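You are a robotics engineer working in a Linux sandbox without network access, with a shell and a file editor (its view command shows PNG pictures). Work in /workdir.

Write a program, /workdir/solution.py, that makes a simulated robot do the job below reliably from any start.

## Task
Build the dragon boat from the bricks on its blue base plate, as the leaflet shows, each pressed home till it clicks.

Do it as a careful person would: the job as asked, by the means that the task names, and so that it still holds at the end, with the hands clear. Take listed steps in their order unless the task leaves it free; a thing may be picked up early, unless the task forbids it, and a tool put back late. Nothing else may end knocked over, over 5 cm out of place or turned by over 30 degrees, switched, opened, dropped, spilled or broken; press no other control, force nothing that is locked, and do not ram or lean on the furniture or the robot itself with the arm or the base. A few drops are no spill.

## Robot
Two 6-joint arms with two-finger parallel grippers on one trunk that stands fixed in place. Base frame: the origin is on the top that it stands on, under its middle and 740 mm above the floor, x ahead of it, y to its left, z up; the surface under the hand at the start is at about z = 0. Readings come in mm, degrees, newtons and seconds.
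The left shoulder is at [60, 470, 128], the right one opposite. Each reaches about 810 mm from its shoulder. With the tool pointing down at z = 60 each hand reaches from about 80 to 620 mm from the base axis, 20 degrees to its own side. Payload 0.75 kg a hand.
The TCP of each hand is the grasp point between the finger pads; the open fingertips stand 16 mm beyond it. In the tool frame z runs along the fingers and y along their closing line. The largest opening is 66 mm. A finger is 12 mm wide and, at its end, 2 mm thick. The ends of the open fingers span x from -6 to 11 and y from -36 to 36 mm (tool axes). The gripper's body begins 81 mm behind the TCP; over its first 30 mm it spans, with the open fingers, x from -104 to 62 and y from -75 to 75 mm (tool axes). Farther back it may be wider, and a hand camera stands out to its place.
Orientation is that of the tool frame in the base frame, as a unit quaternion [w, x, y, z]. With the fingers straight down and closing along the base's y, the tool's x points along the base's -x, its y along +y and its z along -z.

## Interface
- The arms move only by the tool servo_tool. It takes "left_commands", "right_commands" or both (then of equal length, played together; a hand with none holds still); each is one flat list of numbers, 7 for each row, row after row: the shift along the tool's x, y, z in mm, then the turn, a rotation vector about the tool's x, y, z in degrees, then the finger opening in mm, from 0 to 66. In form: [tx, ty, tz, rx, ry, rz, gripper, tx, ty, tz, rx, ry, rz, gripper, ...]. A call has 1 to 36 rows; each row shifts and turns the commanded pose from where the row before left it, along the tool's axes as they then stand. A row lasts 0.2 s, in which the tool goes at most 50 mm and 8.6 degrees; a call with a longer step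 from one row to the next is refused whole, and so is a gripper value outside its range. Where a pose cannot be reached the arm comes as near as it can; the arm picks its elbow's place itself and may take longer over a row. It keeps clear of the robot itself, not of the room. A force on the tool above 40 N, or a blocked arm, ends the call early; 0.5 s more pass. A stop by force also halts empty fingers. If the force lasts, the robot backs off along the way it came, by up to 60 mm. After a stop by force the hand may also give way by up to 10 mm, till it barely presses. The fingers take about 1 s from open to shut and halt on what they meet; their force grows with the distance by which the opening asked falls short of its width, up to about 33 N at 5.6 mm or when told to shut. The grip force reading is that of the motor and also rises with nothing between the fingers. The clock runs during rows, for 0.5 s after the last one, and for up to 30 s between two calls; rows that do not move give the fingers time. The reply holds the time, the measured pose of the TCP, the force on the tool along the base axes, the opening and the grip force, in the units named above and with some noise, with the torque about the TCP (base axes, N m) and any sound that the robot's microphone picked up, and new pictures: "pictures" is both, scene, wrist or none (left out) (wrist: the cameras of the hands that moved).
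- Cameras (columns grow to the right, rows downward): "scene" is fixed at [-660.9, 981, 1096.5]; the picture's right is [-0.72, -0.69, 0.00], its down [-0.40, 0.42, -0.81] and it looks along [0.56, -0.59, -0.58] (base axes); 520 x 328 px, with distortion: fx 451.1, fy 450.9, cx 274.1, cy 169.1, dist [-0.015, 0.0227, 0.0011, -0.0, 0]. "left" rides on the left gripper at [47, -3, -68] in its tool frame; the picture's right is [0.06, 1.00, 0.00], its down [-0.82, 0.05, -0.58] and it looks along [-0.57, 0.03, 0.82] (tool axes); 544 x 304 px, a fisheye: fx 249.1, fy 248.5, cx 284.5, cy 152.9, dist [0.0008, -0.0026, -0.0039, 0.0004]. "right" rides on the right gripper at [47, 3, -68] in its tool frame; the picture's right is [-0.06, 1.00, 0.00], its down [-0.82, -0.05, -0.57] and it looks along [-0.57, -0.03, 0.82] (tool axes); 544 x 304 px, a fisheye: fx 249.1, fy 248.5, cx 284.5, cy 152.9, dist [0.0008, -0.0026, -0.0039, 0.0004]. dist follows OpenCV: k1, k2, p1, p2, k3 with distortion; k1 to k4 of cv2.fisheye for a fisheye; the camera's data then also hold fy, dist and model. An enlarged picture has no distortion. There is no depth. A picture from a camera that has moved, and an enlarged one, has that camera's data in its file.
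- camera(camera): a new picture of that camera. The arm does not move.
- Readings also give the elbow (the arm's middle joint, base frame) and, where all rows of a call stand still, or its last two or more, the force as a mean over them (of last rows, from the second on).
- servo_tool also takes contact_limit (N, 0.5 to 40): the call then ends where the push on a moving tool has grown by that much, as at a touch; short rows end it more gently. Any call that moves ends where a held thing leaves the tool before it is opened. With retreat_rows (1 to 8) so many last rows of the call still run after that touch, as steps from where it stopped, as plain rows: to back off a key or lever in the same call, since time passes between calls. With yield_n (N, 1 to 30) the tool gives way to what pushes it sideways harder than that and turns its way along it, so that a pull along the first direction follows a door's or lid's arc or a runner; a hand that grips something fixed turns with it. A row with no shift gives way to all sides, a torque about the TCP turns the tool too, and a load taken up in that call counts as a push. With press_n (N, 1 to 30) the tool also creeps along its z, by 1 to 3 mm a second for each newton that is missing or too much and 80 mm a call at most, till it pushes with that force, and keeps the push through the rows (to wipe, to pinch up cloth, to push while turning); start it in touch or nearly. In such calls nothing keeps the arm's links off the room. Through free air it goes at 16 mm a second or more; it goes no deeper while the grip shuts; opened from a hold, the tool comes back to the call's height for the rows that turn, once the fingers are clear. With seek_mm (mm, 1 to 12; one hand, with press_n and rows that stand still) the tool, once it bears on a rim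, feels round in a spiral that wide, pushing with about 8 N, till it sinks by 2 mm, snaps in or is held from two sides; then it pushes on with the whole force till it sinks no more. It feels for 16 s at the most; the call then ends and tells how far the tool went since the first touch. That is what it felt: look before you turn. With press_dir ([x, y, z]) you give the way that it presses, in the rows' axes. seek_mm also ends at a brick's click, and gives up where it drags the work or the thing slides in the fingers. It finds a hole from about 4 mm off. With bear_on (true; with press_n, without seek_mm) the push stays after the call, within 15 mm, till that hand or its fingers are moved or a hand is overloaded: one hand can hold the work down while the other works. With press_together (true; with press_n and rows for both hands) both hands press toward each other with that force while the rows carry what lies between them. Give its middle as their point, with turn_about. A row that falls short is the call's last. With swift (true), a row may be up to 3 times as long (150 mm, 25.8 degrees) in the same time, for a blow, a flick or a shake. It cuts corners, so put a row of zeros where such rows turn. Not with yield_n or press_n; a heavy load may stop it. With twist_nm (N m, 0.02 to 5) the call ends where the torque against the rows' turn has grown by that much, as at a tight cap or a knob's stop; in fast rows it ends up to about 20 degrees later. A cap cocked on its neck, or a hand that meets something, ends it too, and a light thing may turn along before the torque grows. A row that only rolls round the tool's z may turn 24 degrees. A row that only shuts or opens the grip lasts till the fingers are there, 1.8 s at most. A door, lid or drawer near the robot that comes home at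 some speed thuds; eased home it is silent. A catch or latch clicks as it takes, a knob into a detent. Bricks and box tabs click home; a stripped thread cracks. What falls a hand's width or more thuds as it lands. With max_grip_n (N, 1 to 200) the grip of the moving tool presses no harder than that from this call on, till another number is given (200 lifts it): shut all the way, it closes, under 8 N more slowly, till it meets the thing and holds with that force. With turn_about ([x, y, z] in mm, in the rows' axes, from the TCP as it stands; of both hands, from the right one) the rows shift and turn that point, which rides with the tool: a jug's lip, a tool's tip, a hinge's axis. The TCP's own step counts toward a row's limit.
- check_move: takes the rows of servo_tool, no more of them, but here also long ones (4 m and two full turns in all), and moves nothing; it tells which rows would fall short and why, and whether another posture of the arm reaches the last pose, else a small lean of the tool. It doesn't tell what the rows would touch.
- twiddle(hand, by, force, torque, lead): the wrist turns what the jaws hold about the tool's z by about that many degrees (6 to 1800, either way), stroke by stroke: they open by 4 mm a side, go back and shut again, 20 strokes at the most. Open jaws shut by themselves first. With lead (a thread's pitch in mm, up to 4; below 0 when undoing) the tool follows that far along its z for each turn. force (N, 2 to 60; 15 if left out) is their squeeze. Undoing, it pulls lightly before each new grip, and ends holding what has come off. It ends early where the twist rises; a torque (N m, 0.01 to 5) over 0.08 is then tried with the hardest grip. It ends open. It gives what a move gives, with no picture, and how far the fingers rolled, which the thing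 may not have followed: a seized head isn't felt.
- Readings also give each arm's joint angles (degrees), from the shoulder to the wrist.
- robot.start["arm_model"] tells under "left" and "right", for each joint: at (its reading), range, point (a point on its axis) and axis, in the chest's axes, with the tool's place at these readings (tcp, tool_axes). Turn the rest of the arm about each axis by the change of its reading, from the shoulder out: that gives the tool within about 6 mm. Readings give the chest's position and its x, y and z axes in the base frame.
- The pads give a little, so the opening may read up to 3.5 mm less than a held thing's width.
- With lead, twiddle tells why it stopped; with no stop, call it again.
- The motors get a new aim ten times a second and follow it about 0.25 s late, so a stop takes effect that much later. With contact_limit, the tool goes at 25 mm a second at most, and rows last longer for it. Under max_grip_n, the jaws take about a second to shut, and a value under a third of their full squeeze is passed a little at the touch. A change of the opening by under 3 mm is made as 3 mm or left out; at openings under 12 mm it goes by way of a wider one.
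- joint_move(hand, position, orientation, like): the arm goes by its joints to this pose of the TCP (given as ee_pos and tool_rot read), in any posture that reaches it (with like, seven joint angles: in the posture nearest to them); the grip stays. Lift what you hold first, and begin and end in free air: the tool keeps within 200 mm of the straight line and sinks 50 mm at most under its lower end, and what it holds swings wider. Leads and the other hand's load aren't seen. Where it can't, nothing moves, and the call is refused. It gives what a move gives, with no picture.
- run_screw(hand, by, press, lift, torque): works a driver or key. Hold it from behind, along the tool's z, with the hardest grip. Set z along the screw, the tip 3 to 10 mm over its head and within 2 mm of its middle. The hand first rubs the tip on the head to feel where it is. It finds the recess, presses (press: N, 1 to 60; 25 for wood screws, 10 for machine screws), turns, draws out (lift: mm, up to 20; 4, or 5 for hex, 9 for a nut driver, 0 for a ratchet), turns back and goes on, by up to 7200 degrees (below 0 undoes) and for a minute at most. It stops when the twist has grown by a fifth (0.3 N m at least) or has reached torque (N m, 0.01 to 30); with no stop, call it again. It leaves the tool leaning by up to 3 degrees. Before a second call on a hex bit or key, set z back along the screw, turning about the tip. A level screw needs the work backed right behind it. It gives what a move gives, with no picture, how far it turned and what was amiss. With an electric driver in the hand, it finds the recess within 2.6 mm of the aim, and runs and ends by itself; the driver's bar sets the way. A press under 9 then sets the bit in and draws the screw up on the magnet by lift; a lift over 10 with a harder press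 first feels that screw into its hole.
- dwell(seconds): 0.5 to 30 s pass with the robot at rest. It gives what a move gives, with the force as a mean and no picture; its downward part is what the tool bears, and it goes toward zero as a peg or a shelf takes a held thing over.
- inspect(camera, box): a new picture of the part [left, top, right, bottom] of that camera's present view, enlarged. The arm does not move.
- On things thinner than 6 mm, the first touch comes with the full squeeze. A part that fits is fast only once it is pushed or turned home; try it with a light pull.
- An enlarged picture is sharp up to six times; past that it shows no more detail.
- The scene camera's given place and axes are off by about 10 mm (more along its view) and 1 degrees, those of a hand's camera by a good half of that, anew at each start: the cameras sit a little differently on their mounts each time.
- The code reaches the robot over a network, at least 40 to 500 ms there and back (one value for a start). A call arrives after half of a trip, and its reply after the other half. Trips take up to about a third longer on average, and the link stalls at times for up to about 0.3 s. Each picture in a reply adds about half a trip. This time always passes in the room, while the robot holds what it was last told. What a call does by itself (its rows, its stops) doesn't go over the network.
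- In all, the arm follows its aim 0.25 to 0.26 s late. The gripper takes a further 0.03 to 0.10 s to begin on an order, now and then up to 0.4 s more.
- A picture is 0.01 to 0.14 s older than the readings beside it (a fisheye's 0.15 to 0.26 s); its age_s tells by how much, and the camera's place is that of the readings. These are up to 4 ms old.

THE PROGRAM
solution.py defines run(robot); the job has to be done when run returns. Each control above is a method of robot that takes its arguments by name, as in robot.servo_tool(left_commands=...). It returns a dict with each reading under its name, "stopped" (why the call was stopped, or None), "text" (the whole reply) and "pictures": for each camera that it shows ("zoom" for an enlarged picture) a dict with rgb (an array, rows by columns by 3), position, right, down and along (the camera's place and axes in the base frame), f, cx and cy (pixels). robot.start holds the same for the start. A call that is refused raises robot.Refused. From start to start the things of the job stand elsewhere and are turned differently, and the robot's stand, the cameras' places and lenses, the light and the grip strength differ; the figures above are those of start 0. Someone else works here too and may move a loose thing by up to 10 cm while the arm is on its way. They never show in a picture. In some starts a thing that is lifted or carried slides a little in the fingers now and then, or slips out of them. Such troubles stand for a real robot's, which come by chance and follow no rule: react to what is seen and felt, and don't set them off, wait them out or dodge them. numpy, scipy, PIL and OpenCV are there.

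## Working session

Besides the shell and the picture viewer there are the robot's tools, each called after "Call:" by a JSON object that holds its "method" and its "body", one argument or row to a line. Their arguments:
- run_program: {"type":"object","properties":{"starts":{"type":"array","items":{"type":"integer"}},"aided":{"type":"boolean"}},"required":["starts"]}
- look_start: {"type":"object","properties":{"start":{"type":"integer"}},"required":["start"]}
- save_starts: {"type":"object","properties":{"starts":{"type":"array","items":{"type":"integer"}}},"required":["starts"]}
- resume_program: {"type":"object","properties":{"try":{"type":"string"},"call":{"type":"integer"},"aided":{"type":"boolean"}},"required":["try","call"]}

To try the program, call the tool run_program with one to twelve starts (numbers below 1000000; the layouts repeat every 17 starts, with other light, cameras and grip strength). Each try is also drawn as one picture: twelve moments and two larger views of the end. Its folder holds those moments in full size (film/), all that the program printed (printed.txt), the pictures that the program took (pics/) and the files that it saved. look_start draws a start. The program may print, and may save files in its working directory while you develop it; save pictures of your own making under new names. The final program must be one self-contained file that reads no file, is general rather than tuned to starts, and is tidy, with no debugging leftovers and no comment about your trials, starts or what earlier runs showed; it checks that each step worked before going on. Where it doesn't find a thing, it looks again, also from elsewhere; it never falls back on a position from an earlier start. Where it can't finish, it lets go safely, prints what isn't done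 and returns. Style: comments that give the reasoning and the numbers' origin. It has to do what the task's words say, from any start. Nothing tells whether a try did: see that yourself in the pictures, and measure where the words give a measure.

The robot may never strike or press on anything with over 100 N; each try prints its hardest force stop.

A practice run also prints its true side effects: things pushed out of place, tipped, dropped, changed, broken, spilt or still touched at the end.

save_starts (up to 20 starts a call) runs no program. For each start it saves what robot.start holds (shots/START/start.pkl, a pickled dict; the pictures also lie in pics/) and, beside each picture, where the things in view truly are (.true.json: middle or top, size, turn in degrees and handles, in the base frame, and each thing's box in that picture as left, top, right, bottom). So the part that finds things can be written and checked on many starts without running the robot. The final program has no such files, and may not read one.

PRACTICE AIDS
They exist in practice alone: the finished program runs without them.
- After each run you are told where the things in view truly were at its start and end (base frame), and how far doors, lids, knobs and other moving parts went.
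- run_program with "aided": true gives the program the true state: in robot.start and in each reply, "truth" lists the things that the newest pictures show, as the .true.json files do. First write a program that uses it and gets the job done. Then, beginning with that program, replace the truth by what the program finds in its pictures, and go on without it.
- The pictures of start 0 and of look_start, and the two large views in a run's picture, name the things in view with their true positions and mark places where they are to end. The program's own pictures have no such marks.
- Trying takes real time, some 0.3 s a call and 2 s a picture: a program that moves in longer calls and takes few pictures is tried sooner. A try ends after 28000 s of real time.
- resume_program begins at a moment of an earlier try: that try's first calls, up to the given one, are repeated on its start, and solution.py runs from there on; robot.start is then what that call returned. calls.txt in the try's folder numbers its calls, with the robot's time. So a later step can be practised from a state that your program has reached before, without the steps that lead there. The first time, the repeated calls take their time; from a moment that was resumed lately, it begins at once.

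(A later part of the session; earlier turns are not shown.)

```bash
cd /workdir && cat dev/src/40_arm.py dev/src/60_scene.py
```

```text
# ---------------------------------------------------------------- the arms
# Link lengths are those of robot.start['arm_model']. The joints are, from the shoulder out:
# azimuth, shoulder, elbow, forearm roll, wrist pitch and tool roll.
UPPER_ARM, FOREARM, HAND = np.array([60.0, 0, 300]), 300.0, 199.6
DOWN = turn(y=180)      # fingers down, closing along y; the camera then looks toward +x
TIP = np.array([3.5, 0, 16])    # middle of the fingertips in the tool frame
PADS = 1.5      # the pads give, so that the opening reads this much less than a held brick's width
# Friction lets a joint rest this far to either side of its aim.
SLACK = np.array([0.2, 0.6, 0.35, 0.13, 0.1, 0.2])
# N m for each degree between aim and reading, from the force readings during a push.
STIFFNESS = np.array([4.0, 4.5, 3.9, 1.5, 1.4, 1.0])
TOUCH = 3.0     # N; enough to drop a brick onto its studs, and little enough to slide it there
# Parts of the camera's view to enlarge: far and wide, and close with the fingertips.
WIDE, CLOSE = [145, 0, 425, 10], [165, 0, 405, 190]


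def finger_corners(opening, side, back):
    """Corners of a finger's cross-section `back` mm behind its tip, from its outline in pictures."""
    return np.array([[x, side * (opening / 2 + y), TIP[2] - back]
                     for x in (8.1 + 0.25 * back, -1.2 - 0.345 * back)
                     for y in (0.095 * back, 3.0 + 0.32 * back)])


def hand_points(opening):
    """Points on the hand's outside in the tool frame, from pictures that one hand took of the other."""
    points = [[x, side * (opening / 2 + y), TIP[2] - back] for side in (1, -1) for back in range(0, 64, 4)
              for x in np.linspace(-1.2 - 0.45 * back, 8.1 + 0.35 * back, 3) for y in (0.1 * back, 2.5 + 0.44 * back)]
    # The undersides of the fingers' rail, of the hand's camera and of the housing opposite it, each with
    # 6 mm to spare; then the back of that housing, and the wrist.
    for x, y, z in (((-30, 25), 78, -66), ((25, 62), 15, -67), ((-115, -40), 33, -91),
                    ((-115, 62), 33, -140), ((-45, 45), 33, -200)):
        points += [[a, b, z] for a in np.linspace(*x, 5) for b in np.linspace(-y, y, y // 6 + 1)]
    return np.array(points)


def finger_outline(opening):
    """The edges that outline the two black fingers as their own camera sees them."""
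    shape, to_camera = Shape(), unit(np.array([1.0, 0, -1]))
    for side in (1, -1):
        tip, root = finger_corners(opening, side, 0), finger_corners(opening, side, 40)
        for a, b, outside in ((tip[1], root[1], (1, 0, 1)), (tip[2], root[2], (0, -side, 0)),
                              (tip[0], tip[2], (0, -side, 0))):
            shape.add_points(np.linspace(a, b, 14)[1:-1], unit(b - a), to_camera, to_camera, outside)
    return shape


class Mishap(Exception):
    """Something did not go as planned; the step is begun again."""


class Link:
    """The robot's controls, and a count of the bricks that sit fast, going by what its microphone hears."""

    def __init__(self, robot):
        self.robot, self.fast = robot, 0

    def call(self, control, **arguments):
        try:
            reply = getattr(self.robot, control)(**arguments)
        except self.robot.Refused as refusal:
            raise Mishap(f'a call was refused ({refusal})') from None
        # A sound is told in the first reply after it, whichever control that is.
        heard = ' '.join(line for line in reply['text'].splitlines() if line.startswith('heard'))
        self.fast += heard.count('click') - heard.count('pop')
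        return reply


class Arm:
    """One arm with its gripper and camera. All poses are true ones: the readings corrected
    by `offsets` (errors of the joints' zeros), with the camera at `mount` in the tool frame."""

    def __init__(self, link, side):
        self.link, self.side, self.sign = link, side, 1 if side == 'left' else -1
        self.shoulder = np.array([60.0, 470.0 * self.sign, 128.0])
        self.offsets = np.zeros(6)
        self.note(link.robot.start)
        self.aim, self.grip, self.load = self.joints, 66.0, None
        self.given_mount = inverse(self.forward(self.joints)) @ camera_pose(link.robot.start['pictures'][side])
        self.mount = self.finger_mount = self.given_mount

    def forward(self, joints):
        upper = turn(z=joints[0]) @ turn(y=joints[1])
        return (shift(*self.shoulder) @ upper @ shift(*UPPER_ARM) @ turn(y=joints[2]) @ shift(z=FOREARM)
                @ turn(z=joints[3]) @ turn(y=joints[4]) @ turn(z=joints[5]) @ shift(z=HAND))

    def backward(self, T):
        """Joint angles for a pose, elbow up; the arm is straight where that is out of reach."""
        wrist = T[:3, 3] - HAND * T[:3, 2] - self.shoulder
        far, upper, crook = norm(wrist), norm(UPPER_ARM), np.arctan2(UPPER_ARM[0], UPPER_ARM[2])
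        rise = np.arccos(np.clip((upper ** 2 + far ** 2 - FOREARM ** 2) / (2 * upper * far), -1, 1))
        bend = np.arccos(np.clip((far ** 2 - upper ** 2 - FOREARM ** 2) / (2 * upper * FOREARM), -1, 1))
        arm = np.degrees([np.arctan2(wrist[1], wrist[0]), np.arctan2(norm(wrist[:2]), wrist[2]) - rise - crook,
                          bend + crook])
        M = inverse(turn(z=arm[0]) @ turn(y=arm[1] + arm[2])) @ T
        return np.r_[arm, np.degrees([np.arctan2(M[1, 2], M[0, 2]), np.arccos(M[2, 2]),
                                      np.arctan2(M[2, 1], -M[2, 0])])]

    def reaches(self, T):
        """Whether the pose keeps some degrees clear of a straight elbow and of the joints' ends."""
        joints = self.backward(T) - self.offsets
        return bool(np.all((joints > [-170, -98, 22, -100, 12, -165]) & (joints < [170, 67, 160, 100, 122, 165])))

    @property
    def tool(self):
        return self.forward(self.joints + self.offsets)

    @property
    def held(self):
        """The load's pose."""
        return self.tool @ self.load.T

    def note(self, reply):
        w, x, y, z = reply[self.side + '_tool_rot']
        self.joints = self.backward(pose(Rotation.from_quat([x, y, z, w]).as_matrix(), reply[self.side + '_ee_pos']))
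        self.opening, self.force = reply[self.side + '_gripper_width'], norm(reply[self.side + '_wrist_force'])

    def send(self, aims):
        """Plays the joint aims, one a row. Returns why the call was cut short, if it was."""
        for first in range(0, len(aims), 36):
            batch = aims[first:first + 36]
            poses = [self.forward(aim) for aim in (self.aim, *batch)]
            rows = [[*six(inverse(before) @ after), self.grip] for before, after in zip(poses, poses[1:])]
            reply = self.link.call('servo_tool', **{self.side + '_commands': np.ravel(rows).tolist()})
            self.note(reply)
            # After a stop the robot goes on from the measured pose.
            self.aim = self.joints if reply['stopped'] else batch[-1]
            if reply['stopped']:
                return reply['stopped']
        return None

    def line(self, start, goal, speed=150):
        """Poses along the straight way, one for each row, eased in and out; speed in mm/s."""
        change = self.backward(goal) - self.backward(start)
        spin = change[0] - change[5]    # the way round that keeps the tool roll within its range
        tilt = six(turn(z=-spin) @ pose(goal[:3, :3] @ start[:3, :3].T))[3:]
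        way = goal[:3, 3] - start[:3, 3]
        # The middle rows are 1.3 times the mean, and must stay under the 8.6 degrees a row may turn.
        count = int(1.3 * max(norm(way) / (0.2 * speed), (abs(spin) + norm(tilt)) / 6.5)) + 1
        even = np.arange(1, count + 1) / count
        return [shift(*start[:3, 3] + s * way) @ turn(z=s * spin) @ turn(*s * tilt) @ pose(start[:3, :3])
                for s in even - 0.3 * np.sin(2 * np.pi * even) / (2 * np.pi)]

    def lead(self, goal, speed):
        """Aims that lead each joint toward the goal by its slack, and the aims at which it would stay there."""
        path = np.array([self.backward(T) for T in self.line(self.tool, goal, speed)]) - self.offsets
        before, way, aims = self.joints, np.zeros(6), []
        moves = np.abs(path - before).max(0) > 0.03
        for joints, last in zip(path, [before, *path]):
            way = np.where(moves & (np.abs(joints - last) > 0.003), np.sign(joints - last), way)
            aims.append(np.where(moves, joints, before) + way * SLACK)
        return aims, np.where(moves, path[-1], before)

    def play(self, aims):
        stopped = self.send(aims)
        if stopped:
            raise Mishap(stopped)

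    def stroke(self, goal, speed):
        """One straight move through free air."""
        before = self.joints
        aims, rest = self.lead(goal, speed)
        # The still rows let the arm catch up, and come to rest before a picture, which is 0.26 s old at worst.
        self.play(aims + [aims[-1]] * 3 + [rest] * 3)
        # A joint that ends a little off its place was aimed otherwise than reckoned: believe half of that.
        self.aim = rest + 0.5 * np.clip(self.joints - rest, -0.6, 0.6) * (rest != before)

    def move(self, goal, speed=150, within=None):
        """Goes straight to the pose; with `within` (mm) it goes on correcting until it is that near."""
        for _ in range(8 if within else 1):
            self.stroke(goal, speed)
            if within and off_by(self.tool, goal) < within:
                break

    def gearing(self):
        """How the fingertips shift (mm) and turn (degrees) along the base's axes with a degree of each joint."""
        point, undo = apply(self.tool, TIP), inverse(self.tool)
        steps = [self.forward(self.joints + self.offsets + step) @ undo for step in 0.01 * np.eye(6)]
        return np.array([np.r_[apply(step, point) - point, six(step)[3:]] for step in steps]).T / 0.01

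    def bend(self, force):
        """How far each joint's aim must be past its place for the hand to bear straight down with that force.

        Merely aiming lower would also shove sideways, by a third of the force, as the joints give unequally.
        """
        return -force * np.degrees(self.gearing()[2]) / 1000 / STIFFNESS

    def touch_down(self, goal):
        """Goes down to a pose in which the load meets the work, and leaves it bearing lightly."""
        aims, _ = self.lead(goal, 15)
        self.play(aims + [aims[-1] + self.bend(TOUCH)] * 4)

    def bear(self, force):
        """Bears down harder by that much."""
        self.play([self.aim + self.bend(force)] * 2)

    def rub(self, way, yaw, afresh):
        """Draws a load that bears lightly by a level shift and turn, at 3 mm/s so that it has time to drop
        onto studs. Only the wrist moves: it has the least friction, and the push stays as it is."""
        change = np.r_[0, 0, 0, np.linalg.solve(self.gearing()[[0, 1, 5], 3:], [*way, yaw])]
        # A joint that has not followed keeps its lead, up to 0.8 degrees: 5 N is enough for a tower of bricks.
        lead = np.clip(0 if afresh else (self.aim - self.joints) * np.sign(change), SLACK, 0.8)
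        start = np.r_[self.aim[:3], self.joints[3:]] + np.sign(change) * lead
        self.play(np.linspace(start, start + change, int(norm(way) / 0.6) + 2))

    def push(self, goal, force):
        """Presses straight down to a pose with about that force (N). Returns why it was cut short, if it was."""
        deep = self.backward(goal) - self.offsets + self.bend(force)
        deep[1] += SLACK[1]     # going down is nearly all the shoulder's work
        return self.send([*np.linspace(self.aim, deep, 6)[1:], *[deep] * 3])

    def ease(self):
        """Takes the push off without moving."""
        self.send([*np.linspace(self.aim, self.joints, 4)[1:], self.joints])

        self.grip = opening
        self.send([self.aim] * 5)

    def back_off(self, height=35):
        """Rises from a press, however deep that has left the aim; in free air aim and reading agree again."""
        start = self.forward(self.aim)
        self.send([self.backward(T) for T in self.line(start, shift(z=height) @ start, 50)])
        self.aim = self.joints

    def outward(self, point):
        """The heading from the shoulder to a point."""
        return np.degrees(np.arctan2(point[1] - self.shoulder[1], point[0] - self.shoulder[0]))

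    def viewpoints(self, target, distance, yaw, tilt):
        """Tool poses that put a point in the middle of the wide view, which lies 30 degrees off the
        lens's axis: the pose asked for, then others that lean out or in for want of reach."""
        hand = turn(z=yaw) @ DOWN @ turn(*tilt)
        hand = shift(*-apply(hand @ self.mount @ turn(x=30), [0, 0, distance])) @ hand
        for angle in (0, -10, 10, -20, 20, -30, -40):
            yield flat(*target, self.outward(target)) @ turn(y=angle) @ hand

    def look(self, box, past_fingers=True):
        picture = Picture(self.link.call('inspect', camera=self.side, box=box)['pictures']['zoom'])
        self.joints = self.backward(picture.eye @ inverse(self.given_mount))
        picture.eye = self.tool @ self.mount
        for side in (1, -1) if past_fingers else ():
            corners = np.vstack([finger_corners(self.opening, side, back) for back in (0, 60)])
            picture.cover(apply(inverse(self.mount), corners))
        if self.load:
            if box is CLOSE:
                self.load.doubts = 0 if self.track_load(picture) else self.load.doubts + 1
            picture.cover(apply(inverse(self.mount) @ self.load.T, self.load.kind.extremes))
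        return picture

    def track_load(self, picture):
        """Finds how the load sits in the fingers now; it can slide and turn in the pads' plane only.
        Returns whether it was found."""
        kind, before = self.load.kind, self.load.T
        axes = np.abs(before[:3, :3].T)
        spread = np.r_[axes @ [4, 0.4, 4], axes @ [0.6, 6, 5 if kind.form == 'round' else 0.6]]
        fits = []
        for slides in ([(0, 0, 0)] + [(3 * x, 3 * z, 0) for x, z, _ in SIDEWAYS] + [(0, 0, 5), (0, 0, -5)],
                       itertools.product(range(-12, 13, 4), range(-8, 13, 4), range(-30, 31, 10))):
            for x, z, pitch in slides:
                start = shift(*TIP + [x, 0, z]) @ turn(y=pitch) @ shift(*-TIP) @ before
                T, quality = fit(picture, kind, inverse(self.mount) @ start, spread, (1.8, 1.2, 0.8, 0.5))
                # Where two fit alike, it has not moved.
                fits.append((quality - 0.03 * min(norm(six(inverse(before) @ self.mount @ T)) / 3, 1), self.mount @ T))
            quality, T = max(fits, key=lambda entry: entry[0])
            if quality > 0.62:
                self.load.T = T
                return True
        return False


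# ---------------------------------------------------------------- the scene
MAT_HALF = np.array([160.0, 380.0])     # half the mat's depth and width, from pictures


def inside(T, half, points):
    """How far (mm) points lie inside the rectangle of that half size about T; negative outside."""
    return (half - np.abs(apply(inverse(T), points)[..., :2])).min(-1)


def like(T, kind, other):
    """Of the poses in which a part looks as it does at T, the one turned most like `other`."""
    return max((T @ turn(z=a) for a in kind.turns), key=lambda X: X[:3, 0] @ other[:3, 0])


def find_mat(pictures):
    """The pose of the mat-sized rectangle that takes in most grey and least else."""
    cell, found = 4, []
    grid = np.mgrid[0:700:cell, -600:600:cell, MAT:MAT + 1].reshape(3, 700 // cell, -1).transpose(1, 2, 0)
    greys = [has_colour(picture.rgb, 'grey').astype(np.float32) * 2 - 1 for picture in pictures]
    for yaw in np.arange(-4, 4.1, 0.5):     # the robot stands nearly square to the table
        votes, looks = 0, 1e-3
        for picture, grey in zip(pictures, greys):
            points = apply(inverse(picture.eye) @ turn(z=yaw), grid)
            shown = picture.shows(points)
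            votes, looks = votes + shown * picture.sample(grey, picture.project(points)), looks + shown
        size = tuple(int(2 * half / cell) + 1 for half in MAT_HALF[::-1])
        share = cv2.blur(votes / looks, size, borderType=cv2.BORDER_CONSTANT)
        found.append((share.max(), turn(z=yaw) @ shift(*grid.reshape(-1, 3)[share.argmax()])))
    return max(found, key=lambda entry: entry[0])[1]


class Scene:
    """What is where, as last seen. `built` and `todo` list kinds with their poses on the plate;
    `lost` is where a brick last was that has gone missing since the last search."""

    def __init__(self):
        self.plate = self.mat = self.lost = None
        self.loose, self.built, self.todo = [], [], leaflet_slots()
        self.boat, self.bricks = Shape().add(BASE, np.eye(4)), Shape()

    def add_built(self, part):
        self.loose.remove(part)
        self.built.append(self.todo.pop(0))
        self.boat.add(*self.built[-1])
        self.bricks.add(*self.built[-1])

    def add_loose(self, new):
        if self.bricks.holds(apply(inverse(self.plate), new.middle)):
            return
        # Two bricks' middles are never nearer than the 16 mm that the slimmest is wide.
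        self.loose = [part for part in self.loose if norm(part.middle - new.middle) > 14] + [new]
        # One more than the leaflet needs means that the one seen longest ago has been moved.
        for part in self.of_kind(new.kind)[:-self.wanted(new.kind)]:
            self.loose.remove(part)

    def lose(self, part):
        self.loose.remove(part)
        self.lost = part.middle

    def of_kind(self, kind):
        return [part for part in self.loose if part.kind is kind]

    def wanted(self, kind):
        return sum(other is kind for other, _ in self.todo)

    def slot_for(self, kind):
        return next(slot for other, slot in self.todo if other is kind)

    def missing(self):
        return [kind for kind in KINDS if len(self.of_kind(kind)) < self.wanted(kind)]

    def over_plate(self, point, margin=0):
        return inside(self.plate, BASE.half, point) > -margin

    def ground(self, points):
        """The height of the mat or the table under points."""
        return MAT * (inside(self.mat, MAT_HALF, points) > 0)

    def parts(self, skip=None):
        """Every part with its pose; `skip` is a loose one, or the boat, to be left out."""
        parts = [(part.kind, part.T) for part in self.loose if part is not skip]
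        if self.plate is not None and skip is not self.boat:
            parts += [(BASE, self.plate)] + [(kind, self.plate @ slot) for kind, slot in self.built]
        return parts

    def obstacles(self, skip):
        """Boxes round all that a hand must keep off, as (poses of their middles, half sizes)."""
        boxes = [(np.eye(4), [50, 50, 1000])]      # the robot's mast
        if self.mat is not None:
            # The leaflet's board stands 12 mm behind the mat and leans back by 30 degrees.
            boxes.append((self.mat @ shift(MAT_HALF[0] + 12, 0, 0) @ turn(y=30) @ shift(x=50), [50, 320, 330]))
        for kind, T in self.parts(skip):
            half_height = (kind.height + STUD_H) / 2
            boxes.append((T @ shift(z=half_height), [*kind.half, half_height]))
        return np.array([T for T, _ in boxes]), np.array([half for _, half in boxes], float)

    def room(self, poses, points, skip=None):
        """For each pose, how near (mm) the points riding on it come to any obstacle; negative inside one."""
        boxes, halves = self.obstacles(skip)
        rooms = []
        for T in poses:
            gaps = np.abs((apply(T, points) - boxes[:, None, :3, 3]) @ boxes[:, :3, :3]) - halves[:, None]
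            rooms.append((norm(np.maximum(gaps, 0)) + np.minimum(gaps.max(2), 0)).min())
        return np.array(rooms)

    def note_bricks(self, picture, level=0):
        """Brings the upright loose bricks up to date from a picture: those on the mat, or at that level on the boat."""
        kinds = [kind for kind in KINDS if self.wanted(kind)]
        found = recognise(picture, kinds, MAT + level, apply(self.plate, self.boat.studs))
        for kind, T, _ in sorted(found, key=lambda entry: entry[2]):
            if not level or self.over_plate(T[:3, 3]):
                self.add_loose(Part(kind, T))

    def clues(self, picture, kind, skip=None):
        """What may belong to a brick of that kind and to no known part: edges, pixels of its colour,
        and the pixels that are clear of other bricks."""
        bricks, plate = np.zeros((2, *picture.free.shape), bool)
        for other, T in self.parts(skip):
            # Grown by 9 pixels, some 5 mm, for what two looks may differ by.
            known = plate if other is BASE else bricks
            known |= grown(outline_mask(picture, other, T), 9) & has_colour(picture.rgb, other.colour)
        colour = has_colour(picture.rgb, kind.colour) & ~bricks & ~plate
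        solid = ~grown(~colour, 2)      # without glints and thin fringes
        return edge_map(picture) * grown(solid, 4), colour, ~grown(bricks, 3)

    def find_strays(self, picture, kind):
        """Yields bricks of that kind that the picture seems to show in any attitude, and that are not known."""
        edges, colour, clear = self.clues(picture, kind)
        pixels = strays(edges * clear, picture.f / (picture.eye[2, 3] - MAT))
        # The leaflet, just behind the mat, has pictures of bricks.
        pixels = pixels[apply(inverse(self.mat), picture.on_level(pixels, MAT + 10))[:, 0] < MAT_HALF[0] + 8]
        for pixel in pixels[:6]:
            points = [picture.on_level([pixel], MAT + height)[0] for height in (10, 35, 60, 90)]
            points = points[:1] + [point for point in points[1:] if self.over_plate(point, 10)]
            T, _ = match_anyhow(picture, kind, edges, colour, points)
            if T is not None and all(norm(part.middle - Part(kind, T).middle) > 14 for part in self.loose):
                yield Part(kind, T)

    def find_again(self, picture, part):
        """The pose, in any attitude, of a part that lies about where it was seen; None if it does not show."""
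        edges, colour, _ = self.clues(picture, part.kind, part)
        T, quality = match_anyhow(picture, part.kind, edges, colour, [part.middle])
        return T if quality > 0.66 else None

    def blue_match(self, picture, plate, pixels, blue):
        """How well the pixels that are blue agree with the plate lying at that pose (0 to 1)."""
        points = apply(inverse(plate), picture.on_level(pixels, plate[2, 3] + PLATE_H))
        bare = inside(np.eye(4), BASE.half, points) > 0
        bare[bare] = ~self.bricks.hides(points[bare], apply(inverse(plate), picture.eye[:3, 3]))
        return (bare & blue).sum() / max((bare | blue).sum(), 1)

    def grid_guess(self, picture):
        """A level pose near the plate's last one that lines up with the blue studs now in view."""
        marks = stud_marks(picture, self.plate[2, 3] + BASE.studs[0, 2])
        marks = marks[has_colour(np.median(rim_colours(picture, marks), 1), 'blue')] if len(marks) else marks
        level = flat(*self.plate[:3, 3], heading(self.plate))
        spots = apply(inverse(level), marks) @ [1, 1j, 0]
        steps = (spots[:, None] - spots).ravel()
        # Fourth powers make the steps to all four neighbours point the same way.
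        twist = np.angle((steps[np.abs(np.abs(steps) - PITCH) < 2] ** 4).sum(), deg=True) / 4
        level = level @ turn(z=twist)
        phases = np.exp(2j * np.pi * (apply(inverse(level), marks)[:, :2] / PITCH - 0.5)).sum(0)
        return level @ shift(*np.angle(phases) / (2 * np.pi) * PITCH)

    def plate_guesses(self, picture):
        if not self.built:
            for _, T, _ in recognise(picture, [BASE]):
                yield like(T, BASE, turn(z=-90) if self.plate is None else self.plate)
        if self.plate is not None:
            yield self.plate
            yield self.grid_guess(picture)

    def note_boat(self, picture):
        """Brings the plate's pose up to date from a picture. Returns whether the picture shows it."""
        pixels = np.argwhere(picture.free[::8, ::8])[:, ::-1] * 8
        blue = has_colour(picture.rgb[pixels[:, 1], pixels[:, 0]], 'blue')
        unmoved = None
        for T in self.plate_guesses(picture):
            # The studs fit just as well a whole pitch off; the blue outline tells which place is right.
            for _ in range(12):
                T, quality = fit_in_place(picture, self.boat, T, (5, 5, 5, 3, 3, 3))
                if unmoved is None and quality > 0.75 and self.plate is not None and off_by(T, self.plate) < 6:
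                    unmoved = T
                tries = [T] + [T @ shift(*PITCH * np.array(way)) for way in SIDEWAYS]
                match = [self.blue_match(picture, X, pixels, blue) for X in tries]
                if max(match) < match[0] + 0.01:
                    break
                T = tries[np.argmax(match)]
            if quality > 0.6 and match[0] > 0.7 and blue.sum() > 60:
                self.plate = T
                return True
        # Close to a tall boat little blue shows, and that in shadow; but then its bricks leave no doubt.
        if unmoved is not None and self.built:
            self.plate = unmoved
        return self.plate is not None and self.plate is unmoved
```

```bash
cd /workdir && cat dev/src/70_plan.py dev/debug.py; cat dev/lib.py dev/sum.py
```

```text
# ---------------------------------------------------------------- planning
ABOVE = 30      # height from which a brick is lined up: its underside clears a neighbour's studs (23.6)


def grip_at(point, yaw=0, tilt=0):
    """The tool's pose in a part's frame: the fingertips at that point, leaning about their closing line."""
    return flat(*point, yaw) @ DOWN @ turn(y=tilt) @ shift(*-TIP)


def tilt_of(G):
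    """How far a tool leans about its closing line; positive with the camera's side up."""
    return np.degrees(np.arctan2(G[2, 0], -G[2, 2]))


def grip_point(kind):
    """Where the fingertips hold a brick: over the middle of what will bear it, and above the studs beside
    its place. Only the thin oars have to be taken a little lower than those studs' tops."""
    return np.array([-PITCH / 2 if kind.columns == 3 else 0, 0, 3.7 if kind is BROWN else 7])


def width_in(kind, grip):
    """A part's size along the closing line."""
    return np.ptp(kind.extremes @ grip[:3, 1])


def quarters(T):
    """How many quarter turns a part is from standing upright."""
    return round(lean(T) / 90)


def fit_to_press(kind, grip):
    """Whether a brick so held can be pressed home: upright, across its rows and near the right point."""
    off = np.abs(apply(grip, TIP) - grip_point(kind))
    return lean(grip) > 172 and abs(grip[1, 1]) > 0.97 and off[0] < 6 and off[2] < (2 if kind is BROWN else 5)


def can_work(arm, G):
    """Whether the arm reaches a tool pose and the way in to it."""
    return arm.reaches(G) and arm.reaches(G @ shift(z=-45))


def can_press(arm, kind, grip, place):
    return fit_to_press(kind, grip) and can_work(arm, place @ grip)


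def opening_for(scene, G, width, part=None):
    """The widest opening, 3 to 8 mm a side, that leaves the hand clear of other things, and the room left."""
    for opening in np.minimum(width + np.array([16, 12, 9, 6]), 66):
        room = scene.room([G, G @ shift(z=-15)], hand_points(opening), part).min()
        if room > 2.5:
            break
    # A brick may be seen up to 5 mm too low, and the hand that follows it is then no lower in truth.
    points = apply(G, hand_points(opening))
    return opening, min(room, (points[:, 2] - scene.ground(points)).min() + 5)


def letting_go(kind, grip):
    """How to set a part so held on a level surface, so that it ends as near upright as the hand's bulk allows.

    Returns its pose as the fingers open and once it has settled, with the fingertips over the origin,
    and how far its middle sinks in between.
    """
    tilts = tilt_of(grip) + np.arange(0, 360, 2)
    ups = np.array([np.sin(np.radians(tilts)), 0 * tilts, -np.cos(np.radians(tilts))])    # in the tool frame
    body, hand = shift(*-TIP) @ inverse(grip), hand_points(width_in(kind, grip) + 8) - TIP
    floors = (apply(body, kind.extremes) @ ups).min(0)
    heights = apply(body, [0, 0, kind.height / 2]) @ ups - floors
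    options = []
    # The hand has to stay above the surface even if it leans 3 degrees (0.05) more than meant.
    for start in np.flatnonzero((hand @ ups + 0.05 * hand[:, 2:] > np.minimum(floors, -1)).all(0)):
        end = start
        # It rolls downhill, and on over any ridge within 12 degrees, such as its studs' rims.
        while (lower := min((end, *range(end - 6, end + 7)), key=lambda n: heights[n % len(tilts)])) != end:
            end = lower
        end %= len(tilts)
        options.append((round(abs(wrap(2 * end)) / 90), heights[start] - heights[end], start, end))
    _, fall, *ends = min(options)
    return *(shift(z=-floors[n]) @ DOWN @ turn(y=tilts[n]) @ body for n in ends), fall


class Hold:
    """A way for an arm to take a part. `T` is the part's pose, turned as the grip has it."""

    def __init__(self, arm, part, T, grip):
        self.arm, self.part, self.T, self.grip = arm, part, T, grip

    def gets_on(self, place):
        """Whether it serves to press the brick home at that place, or to turn a toppled one toward upright."""
        if quarters(self.T) == 0:
            return can_press(self.arm, self.part.kind, self.grip, place)
        return quarters(letting_go(self.part.kind, self.grip)[1]) < quarters(self.T)


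def grips(kind, T):
    """Yields ways to grip a part that lies at T, in its own frame.

    An upright one is taken from above; a leaning hand reaches farther, and a crosswise one may fit where the
    other does not. A toppled one is taken along a level line across it, about which the hand can then turn
    it: the hand may lean by 50 degrees toward its camera and by 38 toward its housing.
    """
    point, yaws = grip_point(kind), np.arange(0, 360, 90)
    if quarters(T) == 0:
        for yaw, tilt in itertools.product(yaws, (0, 15, -15, 30, -30)):
            yield grip_at(point * [yaw % 180 == 0, 1, 1], yaw, tilt)
        return
    for yaw in yaws + (kind.form == 'round') * np.degrees(np.arctan2(T[2, 1], T[2, 0])):
        middle = [point[0] * (yaw % 180 == 0), 0, kind.height / 2]
        square = T @ grip_at(middle, yaw)
        if abs(square[2, 1]) < 0.5:
            yield from (grip_at(middle, yaw, tilt - tilt_of(square)) for tilt in (0, 20, 30, 38, -25, -40, -50))


def holds(arms, part):
    """Yields the ways to take a brick that are within reach."""
    for T in (part.T @ turn(z=angle) for angle in part.kind.turns):
        for grip in grips(part.kind, T):
            if width_in(part.kind, grip) < (64 if quarters(T) else 56):
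                yield from (Hold(arm, part, T, grip) for arm in arms if can_work(arm, T @ grip))


def choose_hold(scene, arms, parts, berth):
    """The best way to take one of the parts, given where the plate is to lie; None if there is none."""
    options = []
    for hold in (hold for part in parts for hold in holds(arms, part)):
        arm, kind, G = hold.arm, hold.part.kind, hold.T @ hold.grip
        room, place = opening_for(scene, G, width_in(kind, hold.grip), hold.part)[1], berth @ scene.slot_for(kind)
        # In rising order of weight: little wrist roll and lean, the brick and its place near the arm, room
        # for the fingers, no need to pass it on; for a toppled one a short fall, and headway.
        cost = (abs(arm.backward(G)[5]) / 50 + (180 - lean(G)) / 5 + norm(G[:3, 3] - arm.shoulder) / 100
                + 10 * max(0, 2.5 - room) + 50 * (not hold.gets_on(place)))
        if quarters(hold.T):
            release, settled, fall = letting_go(kind, hold.grip)
            cost += (180 - lean(release @ hold.grip)) / 3 + 6 * fall + 100 * quarters(settled)
        else:
            cost += norm(place[:3, 3] - arm.shoulder) / 10
        if room > -3:
            options.append((cost, hold))
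    return min(options, key=lambda option: option[0])[1] if options else None


def lies_well(scene, plate, margin):
    """Whether the plate lies level with the mat under the boat's whole keel and that far round it."""
    keel = apply(plate, [[x, 0, 0] for x in (-6 * PITCH, 6 * PITCH)])
    return lean(plate) < 2.5 and inside(scene.mat, MAT_HALF, keel).min() > margin


def in_the_way(scene, plate):
    """The loose bricks that are within 6 mm of the plate's outline, were it to lie there."""
    return [part for part in scene.loose
            if inside(plate, BASE.half, apply(part.T, part.kind.outline[::3])).max() > -6]


def choose_berth(scene, arms):
    """Where the plate is to lie: where it is, if no press can tip it there and all its places are in reach.
    Else near there, square between the arms, with few bricks to be cleared."""
    # The keel is a pitch wide to either side, and a plate that is still bare will creep by some 12 mm.
    if lies_well(scene, scene.plate, PITCH + 12 * (not scene.built)) and all(
            any(can_work(arm, scene.plate @ slot @ grip_at(grip_point(kind), yaw)) for arm in arms for yaw in (0, 180))
            for kind, slot in scene.todo):
        return scene.plate
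    options = []
    for x, y, yaw in itertools.product(range(180, 290, 5), range(-120, 121, 10), range(-115, -64, 5)):
        T = flat(x, y, MAT, yaw)
        if lies_well(scene, T, PITCH + 20):
            options.append((norm(T[:2, 3] - scene.plate[:2, 3]) + 2 * abs(y) + 1.5 * abs(yaw + 90), T))
    options.sort(key=lambda option: option[0])
    _, berth = min(options[:600], key=lambda option: option[0] + 60 * len(in_the_way(scene, option[1])))
    return like(berth, BASE, scene.plate)


def choose_boat_grip(scene, arms, berth):
    """An arm, a grip on the plate and the opening that passes round it: by four rows of its middle studs
    while it is bare, later by a brick near its middle."""
    ways = [(slot @ grip_at(grip_point(kind), yaw), 42) for kind, slot in scene.built for yaw in (0, 180)
            if kind is not BROWN] or [(grip_at((0, 0, PLATE_H + 0.8), yaw), 61) for yaw in range(0, 360, 90)]
    options = []
    for arm, (grip, opening) in itertools.product(arms, ways):
        ends = ((scene.plate @ grip, None if scene.built else scene.boat), (berth @ grip, scene.boat))
        if all(can_work(arm, G) and scene.room([G], hand_points(opening), skip)[0] > 2 for G, skip in ends):
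            cost = abs(arm.backward(berth @ grip)[5]) + norm(scene.plate[:3, 3] - arm.shoulder) + 5 * norm(grip[:2, 3])
            options.append((cost, arm, grip, opening))
    return min(options, key=lambda option: option[0])[1:] if options else None


def free_spots(scene, arm, near, berth):
    """Yields the load's poses, as it is let go and once it has settled, at free spots on the mat that the arm
    can reach; those nearest to a point first."""
    kind, grip = arm.load.kind, inverse(arm.load.T)
    release, settled, _ = letting_go(kind, grip)
    x, y = np.mgrid[-MAT_HALF[0]:MAT_HALF[0]:10, -MAT_HALF[1]:MAT_HALF[1]:10]
    points = apply(scene.mat, np.c_[x.ravel(), y.ravel(), 0 * x.ravel()])
    points = points[scene.room([shift(*point) for point in points], [[0, 0, 3]]) > kind.half.min() + 6]
    outline, hand = apply(settled, kind.outline[::2]), hand_points(width_in(kind, grip) + 8)
    for point, yaw in itertools.product(points[np.argsort(norm(points - near))], range(0, 360, 30)):
        T = flat(*point, yaw)
        if (inside(scene.mat, MAT_HALF, apply(T, outline)).min() > 4 and can_work(arm, T @ release @ grip)
                and inside(berth, BASE.half, apply(T, outline)).max() < -12
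                and scene.room([T], outline)[0] > 6 and scene.room([T @ release @ grip], hand)[0] > 4):
            yield T @ release, T @ settled


def choose_spot(scene, arms, arm, berth):
    """Where to put down the arm's load: if possible where an arm can get on with it, even if it ends 8 mm
    farther from that arm than meant. The plate lies, or is to lie, at `berth`."""
    kind = arm.load.kind
    place = berth @ scene.slot_for(kind)
    spots = list(itertools.islice(free_spots(scene, arm, (2 * place[:3, 3] + arm.tool[:3, 3]) / 3, berth), 1500))
    for spot in spots[::3]:
        for hold in holds(arms, Part(kind, spot[1])):
            G = hold.T @ hold.grip
            if (hold.gets_on(place) and opening_for(scene, G, width_in(kind, hold.grip))[1] > 2.5
                    and can_work(hold.arm, shift(*8 * unit(G[:3, 3] - hold.arm.shoulder)) @ G)):
                return spot
    return spots[0] if spots else None


# ---- development only
import pickle, time, os
np.set_printoptions(precision=1, suppress=True, linewidth=250)
LOG=open('log.txt','w'); B=[None]; CALLS=[0]; LAST=[{'clock':0}]; META={}; Q=[0,0]; NM=[0]
LIMIT=[20,2500,5]
def log(*a): print('%4d'%CALLS[0],*a,file=LOG,flush=True)
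def hook(cls,name,before=None,after=None):
    f=getattr(cls,name) if cls else globals()[name]
    def g(*a,**k):
        if before: before(*a,**k)
        try: r=f(*a,**k)
        except (Mishap,Unfinished) as e:
            if not hasattr(e,'logged'): e.logged=1; log('  !!',name,e)
            raise
        if after: after(r,*a,**k)
        return r
    setattr(cls,name,g) if cls else globals().__setitem__(name,g)
def extra(r): return [l[:170] for l in r['text'].split('\n') if l.startswith('heard')]+([r['stopped'][:150]] if r.get('stopped') else [])
def called(r,link,control,**k):
    if 'clock' in r: LAST[0]=r
    x=extra(r)
    if x: log('   send',control,'t%.0f'%LAST[0]['clock'],x)
hook(Link,'call',before=lambda *a,**k:CALLS.__setitem__(0,CALLS[0]+1),after=called)
hook(Builder,'__init__',after=lambda r,s,robot:B.__setitem__(0,s))
def keep(p,arm,box,**k):
    sc=B[0].scene; p.n=CALLS[0]
    cv2.imwrite('p%04d.jpg'%p.n,p.rgb[...,::-1],[1,96])
    META[p.n]=dict(f=p.f,c=p.centre,eye=p.eye,tool=arm.tool,mount=arm.mount,opening=arm.opening,side=arm.side,plate=sc.plate,built=len(sc.built),load=arm.load and (arm.load.kind.name,arm.load.T),loose=[(q.kind.name,q.T) for q in sc.loose],mat=sc.mat,offsets=arm.offsets)
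hook(Arm,'look',after=keep)
_fit=fit
def fit(*a,**k):
    r=_fit(*a,**k); Q[0]=max(Q[0],r[1]); return r
hook(Arm,'track_load',before=lambda a,p:Q.__setitem__(0,0),after=lambda r,a,p:setattr(a,'q',Q[0]))
_fip=fit_in_place
def fit_in_place(p,shape,T,spread,**o):
    r=_fip(p,shape,T,spread,**o); Q[1]=r[1]; return r
def inhand(arm):
    g=inverse(arm.load.T); return np.r_[apply(g,TIP)-grip_point(arm.load.kind),np.degrees(g[:2,2])]
def rel(arm):
    sc=B[0].scene; slot=sc.todo[0][1]; T=inverse(sc.plate)@arm.held; return np.r_[offset(T,slot),six(T@inverse(slot))[3:]]
def F(a): return LAST[0].get(a.side+'_wrist_force')
hook(Builder,'watch',after=lambda r,s,arm:log('    rel',rel(arm),'hand',inhand(arm),'q %.2f %.2f'%(arm.q,Q[1]),'plate',six(s.scene.plate)[[0,1,2,5]]))
hook(Scene,'add_built',before=lambda s,p:log('  BUILT',len(s.built)+1,six(inverse(s.plate@s.todo[0][1])@like(p.T,p.kind,s.plate@s.todo[0][1])),'fast',B[0].link.fast,'t%.0f'%LAST[0]['clock'],'%.2f'%Q[1]))
def chosen(h,*a):
    if h: log('take',h.arm.side,h.part.kind.name,h.T[:3,3],'up',h.T[2,:3],'yaw %.0f'%heading(h.T),'tilt %.0f'%tilt_of(h.T@h.grip),'rel %.0f'%tilt_of(h.grip))
hook(None,'choose_hold',after=chosen)
def took(r,s,*a):
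    for arm in s.arms:
        if arm.load: log('    held',inhand(arm),'q %.2f'%arm.q,'g',arm.opening)
hook(Builder,'take',after=took)
hook(Builder,'press_home',before=lambda s,a:log('press',a.side,a.load.kind.name))
hook(Builder,'put_down',before=lambda s,a,b:log('put_down',a.side,a.load.kind.name))
hook(None,'choose_spot',after=lambda r,*a:r and log('   spot',r[0][:3,3],'lean %.0f -> %.0f'%(lean(r[0]),lean(r[1]))))
hook(Builder,'carry_boat',before=lambda s,b:log('carry_plate',six(s.scene.plate),six(b)),after=lambda r,s,b:log('  plate',six(s.scene.plate)))
hook(Builder,'calibrate',after=lambda r,s:log('calibrated',six(s.scene.plate),[a.offsets for a in s.arms]))
hook(Builder,'survey',after=lambda r,s:log('survey',len(s.scene.loose),'missing',[k.name for k in s.scene.missing()]))
hook(Builder,'search',before=lambda s:log('search',[k.name for k in s.scene.missing()],s.scene.lost),after=lambda r,s:log('  searched',[k.name for k in s.scene.missing()]))
hook(Scene,'find_again',after=lambda r,s,p,part:log('  again',part.kind.name,part.middle,part.T[2,:3],'->',r is not None and (Part(part.kind,r).middle,r[2,:3])))
hook(Builder,'find_boat',after=lambda r,s:log('find_boat',six(s.scene.plate)))
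hook(Builder,'tamp',before=lambda s,k,slot:log('tamp',k.name))
hook(Builder,'recover',before=lambda s:NM.__setitem__(0,NM[0]+1))
def brake(s):
    if os.path.exists('/workdir/STOP') or NM[0]>LIMIT[2] or len(s.scene.built)>=LIMIT[0] or LAST[0]['clock']>LIMIT[1]: raise Unfinished('stopped for development')
hook(Builder,'step',before=brake)
def relq(a): return rel(a)[[0,1,2,5]] if a.load else ''
hook(Arm,'rub',after=lambda r,a,w,y,afresh:log('   rub','*' if afresh else ' ',(inverse(B[0].scene.plate)[:2,:2]@w),'->',relq(a),'lead',(a.aim-a.joints)[3:]))
hook(Arm,'touch_down',after=lambda r,a,g:log('   touch','F',F(a)))
hook(Arm,'bear',after=lambda r,a,f:log('   bear %.1f'%f,relq(a)))
hook(Arm,'push',after=lambda r,a,g,f:log('   push %.0f'%f,'F',F(a),relq(a),'fast',a.link.fast,'t%.0f'%LAST[0]['clock']))
_run=run
def run(robot):
    t=time.process_time()
    try: _run(robot)
    finally: pickle.dump(META,open('meta.pkl','wb')); log('cpu %.0f'%(time.process_time()-t),'t%.0f'%LAST[0]['clock'])
import glob,pickle,sys,time,json
exec(''.join(open(f).read() for f in sorted(glob.glob('/workdir/dev/src/[1-8]*.py'))))
sys.path.insert(0,'/workdir/dev')
from mont import mont
np.set_printoptions(precision=2,suppress=True,linewidth=200)
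def draw(pic,items,scale=1,crop=None,gamma=0.8):
    im=np.clip((pic.rgb[...,::-1]/255.)**gamma*255,0,255).astype(np.uint8)
    im=cv2.resize(im,None,fx=scale,fy=scale,interpolation=cv2.INTER_CUBIC); allp=[]
    for it in items:
        sh,T=it[:2]; idx=visible_edges(pic,sh,T); uv=(pic.project(apply(T,sh.points[idx]))+0.5)*scale-0.5; allp.append(uv)
        for u in uv: cv2.circle(im,tuple((u*16).astype(int)),10,(255,0,255) if getattr(sh,'colour','')not in('red','blue') else (0,255,255),-1,cv2.LINE_AA,4)
    if crop:
        uv=np.vstack(allp); a=np.maximum(uv.min(0)-crop,0).astype(int); b=(uv.max(0)+crop).astype(int); im=im[a[1]:b[1],a[0]:b[0]]
    return im
KN={k.name:k for k in KINDS+(BASE,)}
def load(run,n):
    """Picture n of a run, with its record and a Scene as it then was."""
    if run not in METAS: METAS[run]=pickle.load(open('/workdir/runs/%s/meta.pkl'%run,'rb'))
    m=METAS[run][n]; e=m['eye']
    p=Picture(dict(rgb=cv2.imread('/workdir/runs/%s/p%04d.jpg'%(run,n))[...,::-1].copy(),f=m['f'],cx=m['c'][0],cy=m['c'][1],right=e[:3,0],down=e[:3,1],along=e[:3,2],position=e[:3,3]))
    for side in (1,-1): p.cover(apply(inverse(m['mount']),np.vstack([finger_corners(m['opening'],side,b) for b in (0,60)])))
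    sc=Scene(); sc.plate=m['plate']; sc.mat=m['mat']; sc.loose=[Part(KN[k],T) for k,T in m['loose']]
    for _ in range(m['built']): sc.add_built()
    return p,m,sc
METAS={}
def show(run,n,scale=1):
    p,m,sc=load(run,n); E=inverse(p.eye)
    items=[(q.kind,E@q.T) for q in sc.loose]+([(sc.boat,E@sc.plate)] if sc.plate is not None else [])
    if m['load'] and m['load'][0] in KN: items.append((KN[m['load'][0]],inverse(m['mount'])@m['load'][1]))
    im=draw(p,items,scale); cv2.putText(im,'%s %d'%(run,n),(5,20),0,0.6,(0,0,255),2); return im
import sys,re,glob
for d in sorted(glob.glob('runs/%s*'%sys.argv[1])):
    out=[];print(d[5:],end=': ')
    for l in open(d+'/log.txt'):
        w=l.split()
        if len(w)<2: continue
        if w[1]=='press': out.append(' %s%s:'%(w[0],w[2][0].upper()))
        if w[1]=='touch': out.append('t')
        if w[1]=='bear': out.append('b')
        if w[1]=='rub': out.append('R' if w[2]=='*' else 'r')
        if w[1]=='push': out.append('p')
        if w[1]=='BUILT': out.append('#%s'%w[2]+('' if w[-3]==w[2] else '(fast%s)'%w[-3]))
        if w[1]=='!!': out.append(' [%s !%s]'%(w[0],' '.join(w[3:])[-34:]))
        if w[1] in('put_down','carry_plate','search','tamp','again'): out.append(' <%s %s>'%(w[0],w[1]))
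        if w[1]=='send' and "['heard: click']" not in l: out.append(' {%s %s}'%(w[0],l[l.index('[')+1:].strip()[:60]))
        if w[1]=='cpu': out.append(' cpu'+w[2]+' '+w[3])
    print(''.join(out))
```

```bash
cd /workdir && sed -i 's/for _ in range(m\[.built.\]): sc.add_built()/for _ in range(m["built"]): q=Part(sc.todo[0][0],np.eye(4)); sc.loose.append(q); sc.add_built(q)/' dev/lib.py && rm -f STOP && python -c "import ast;ast.parse(open('solution.py').read())" && echo ok
```

```text
ok
```

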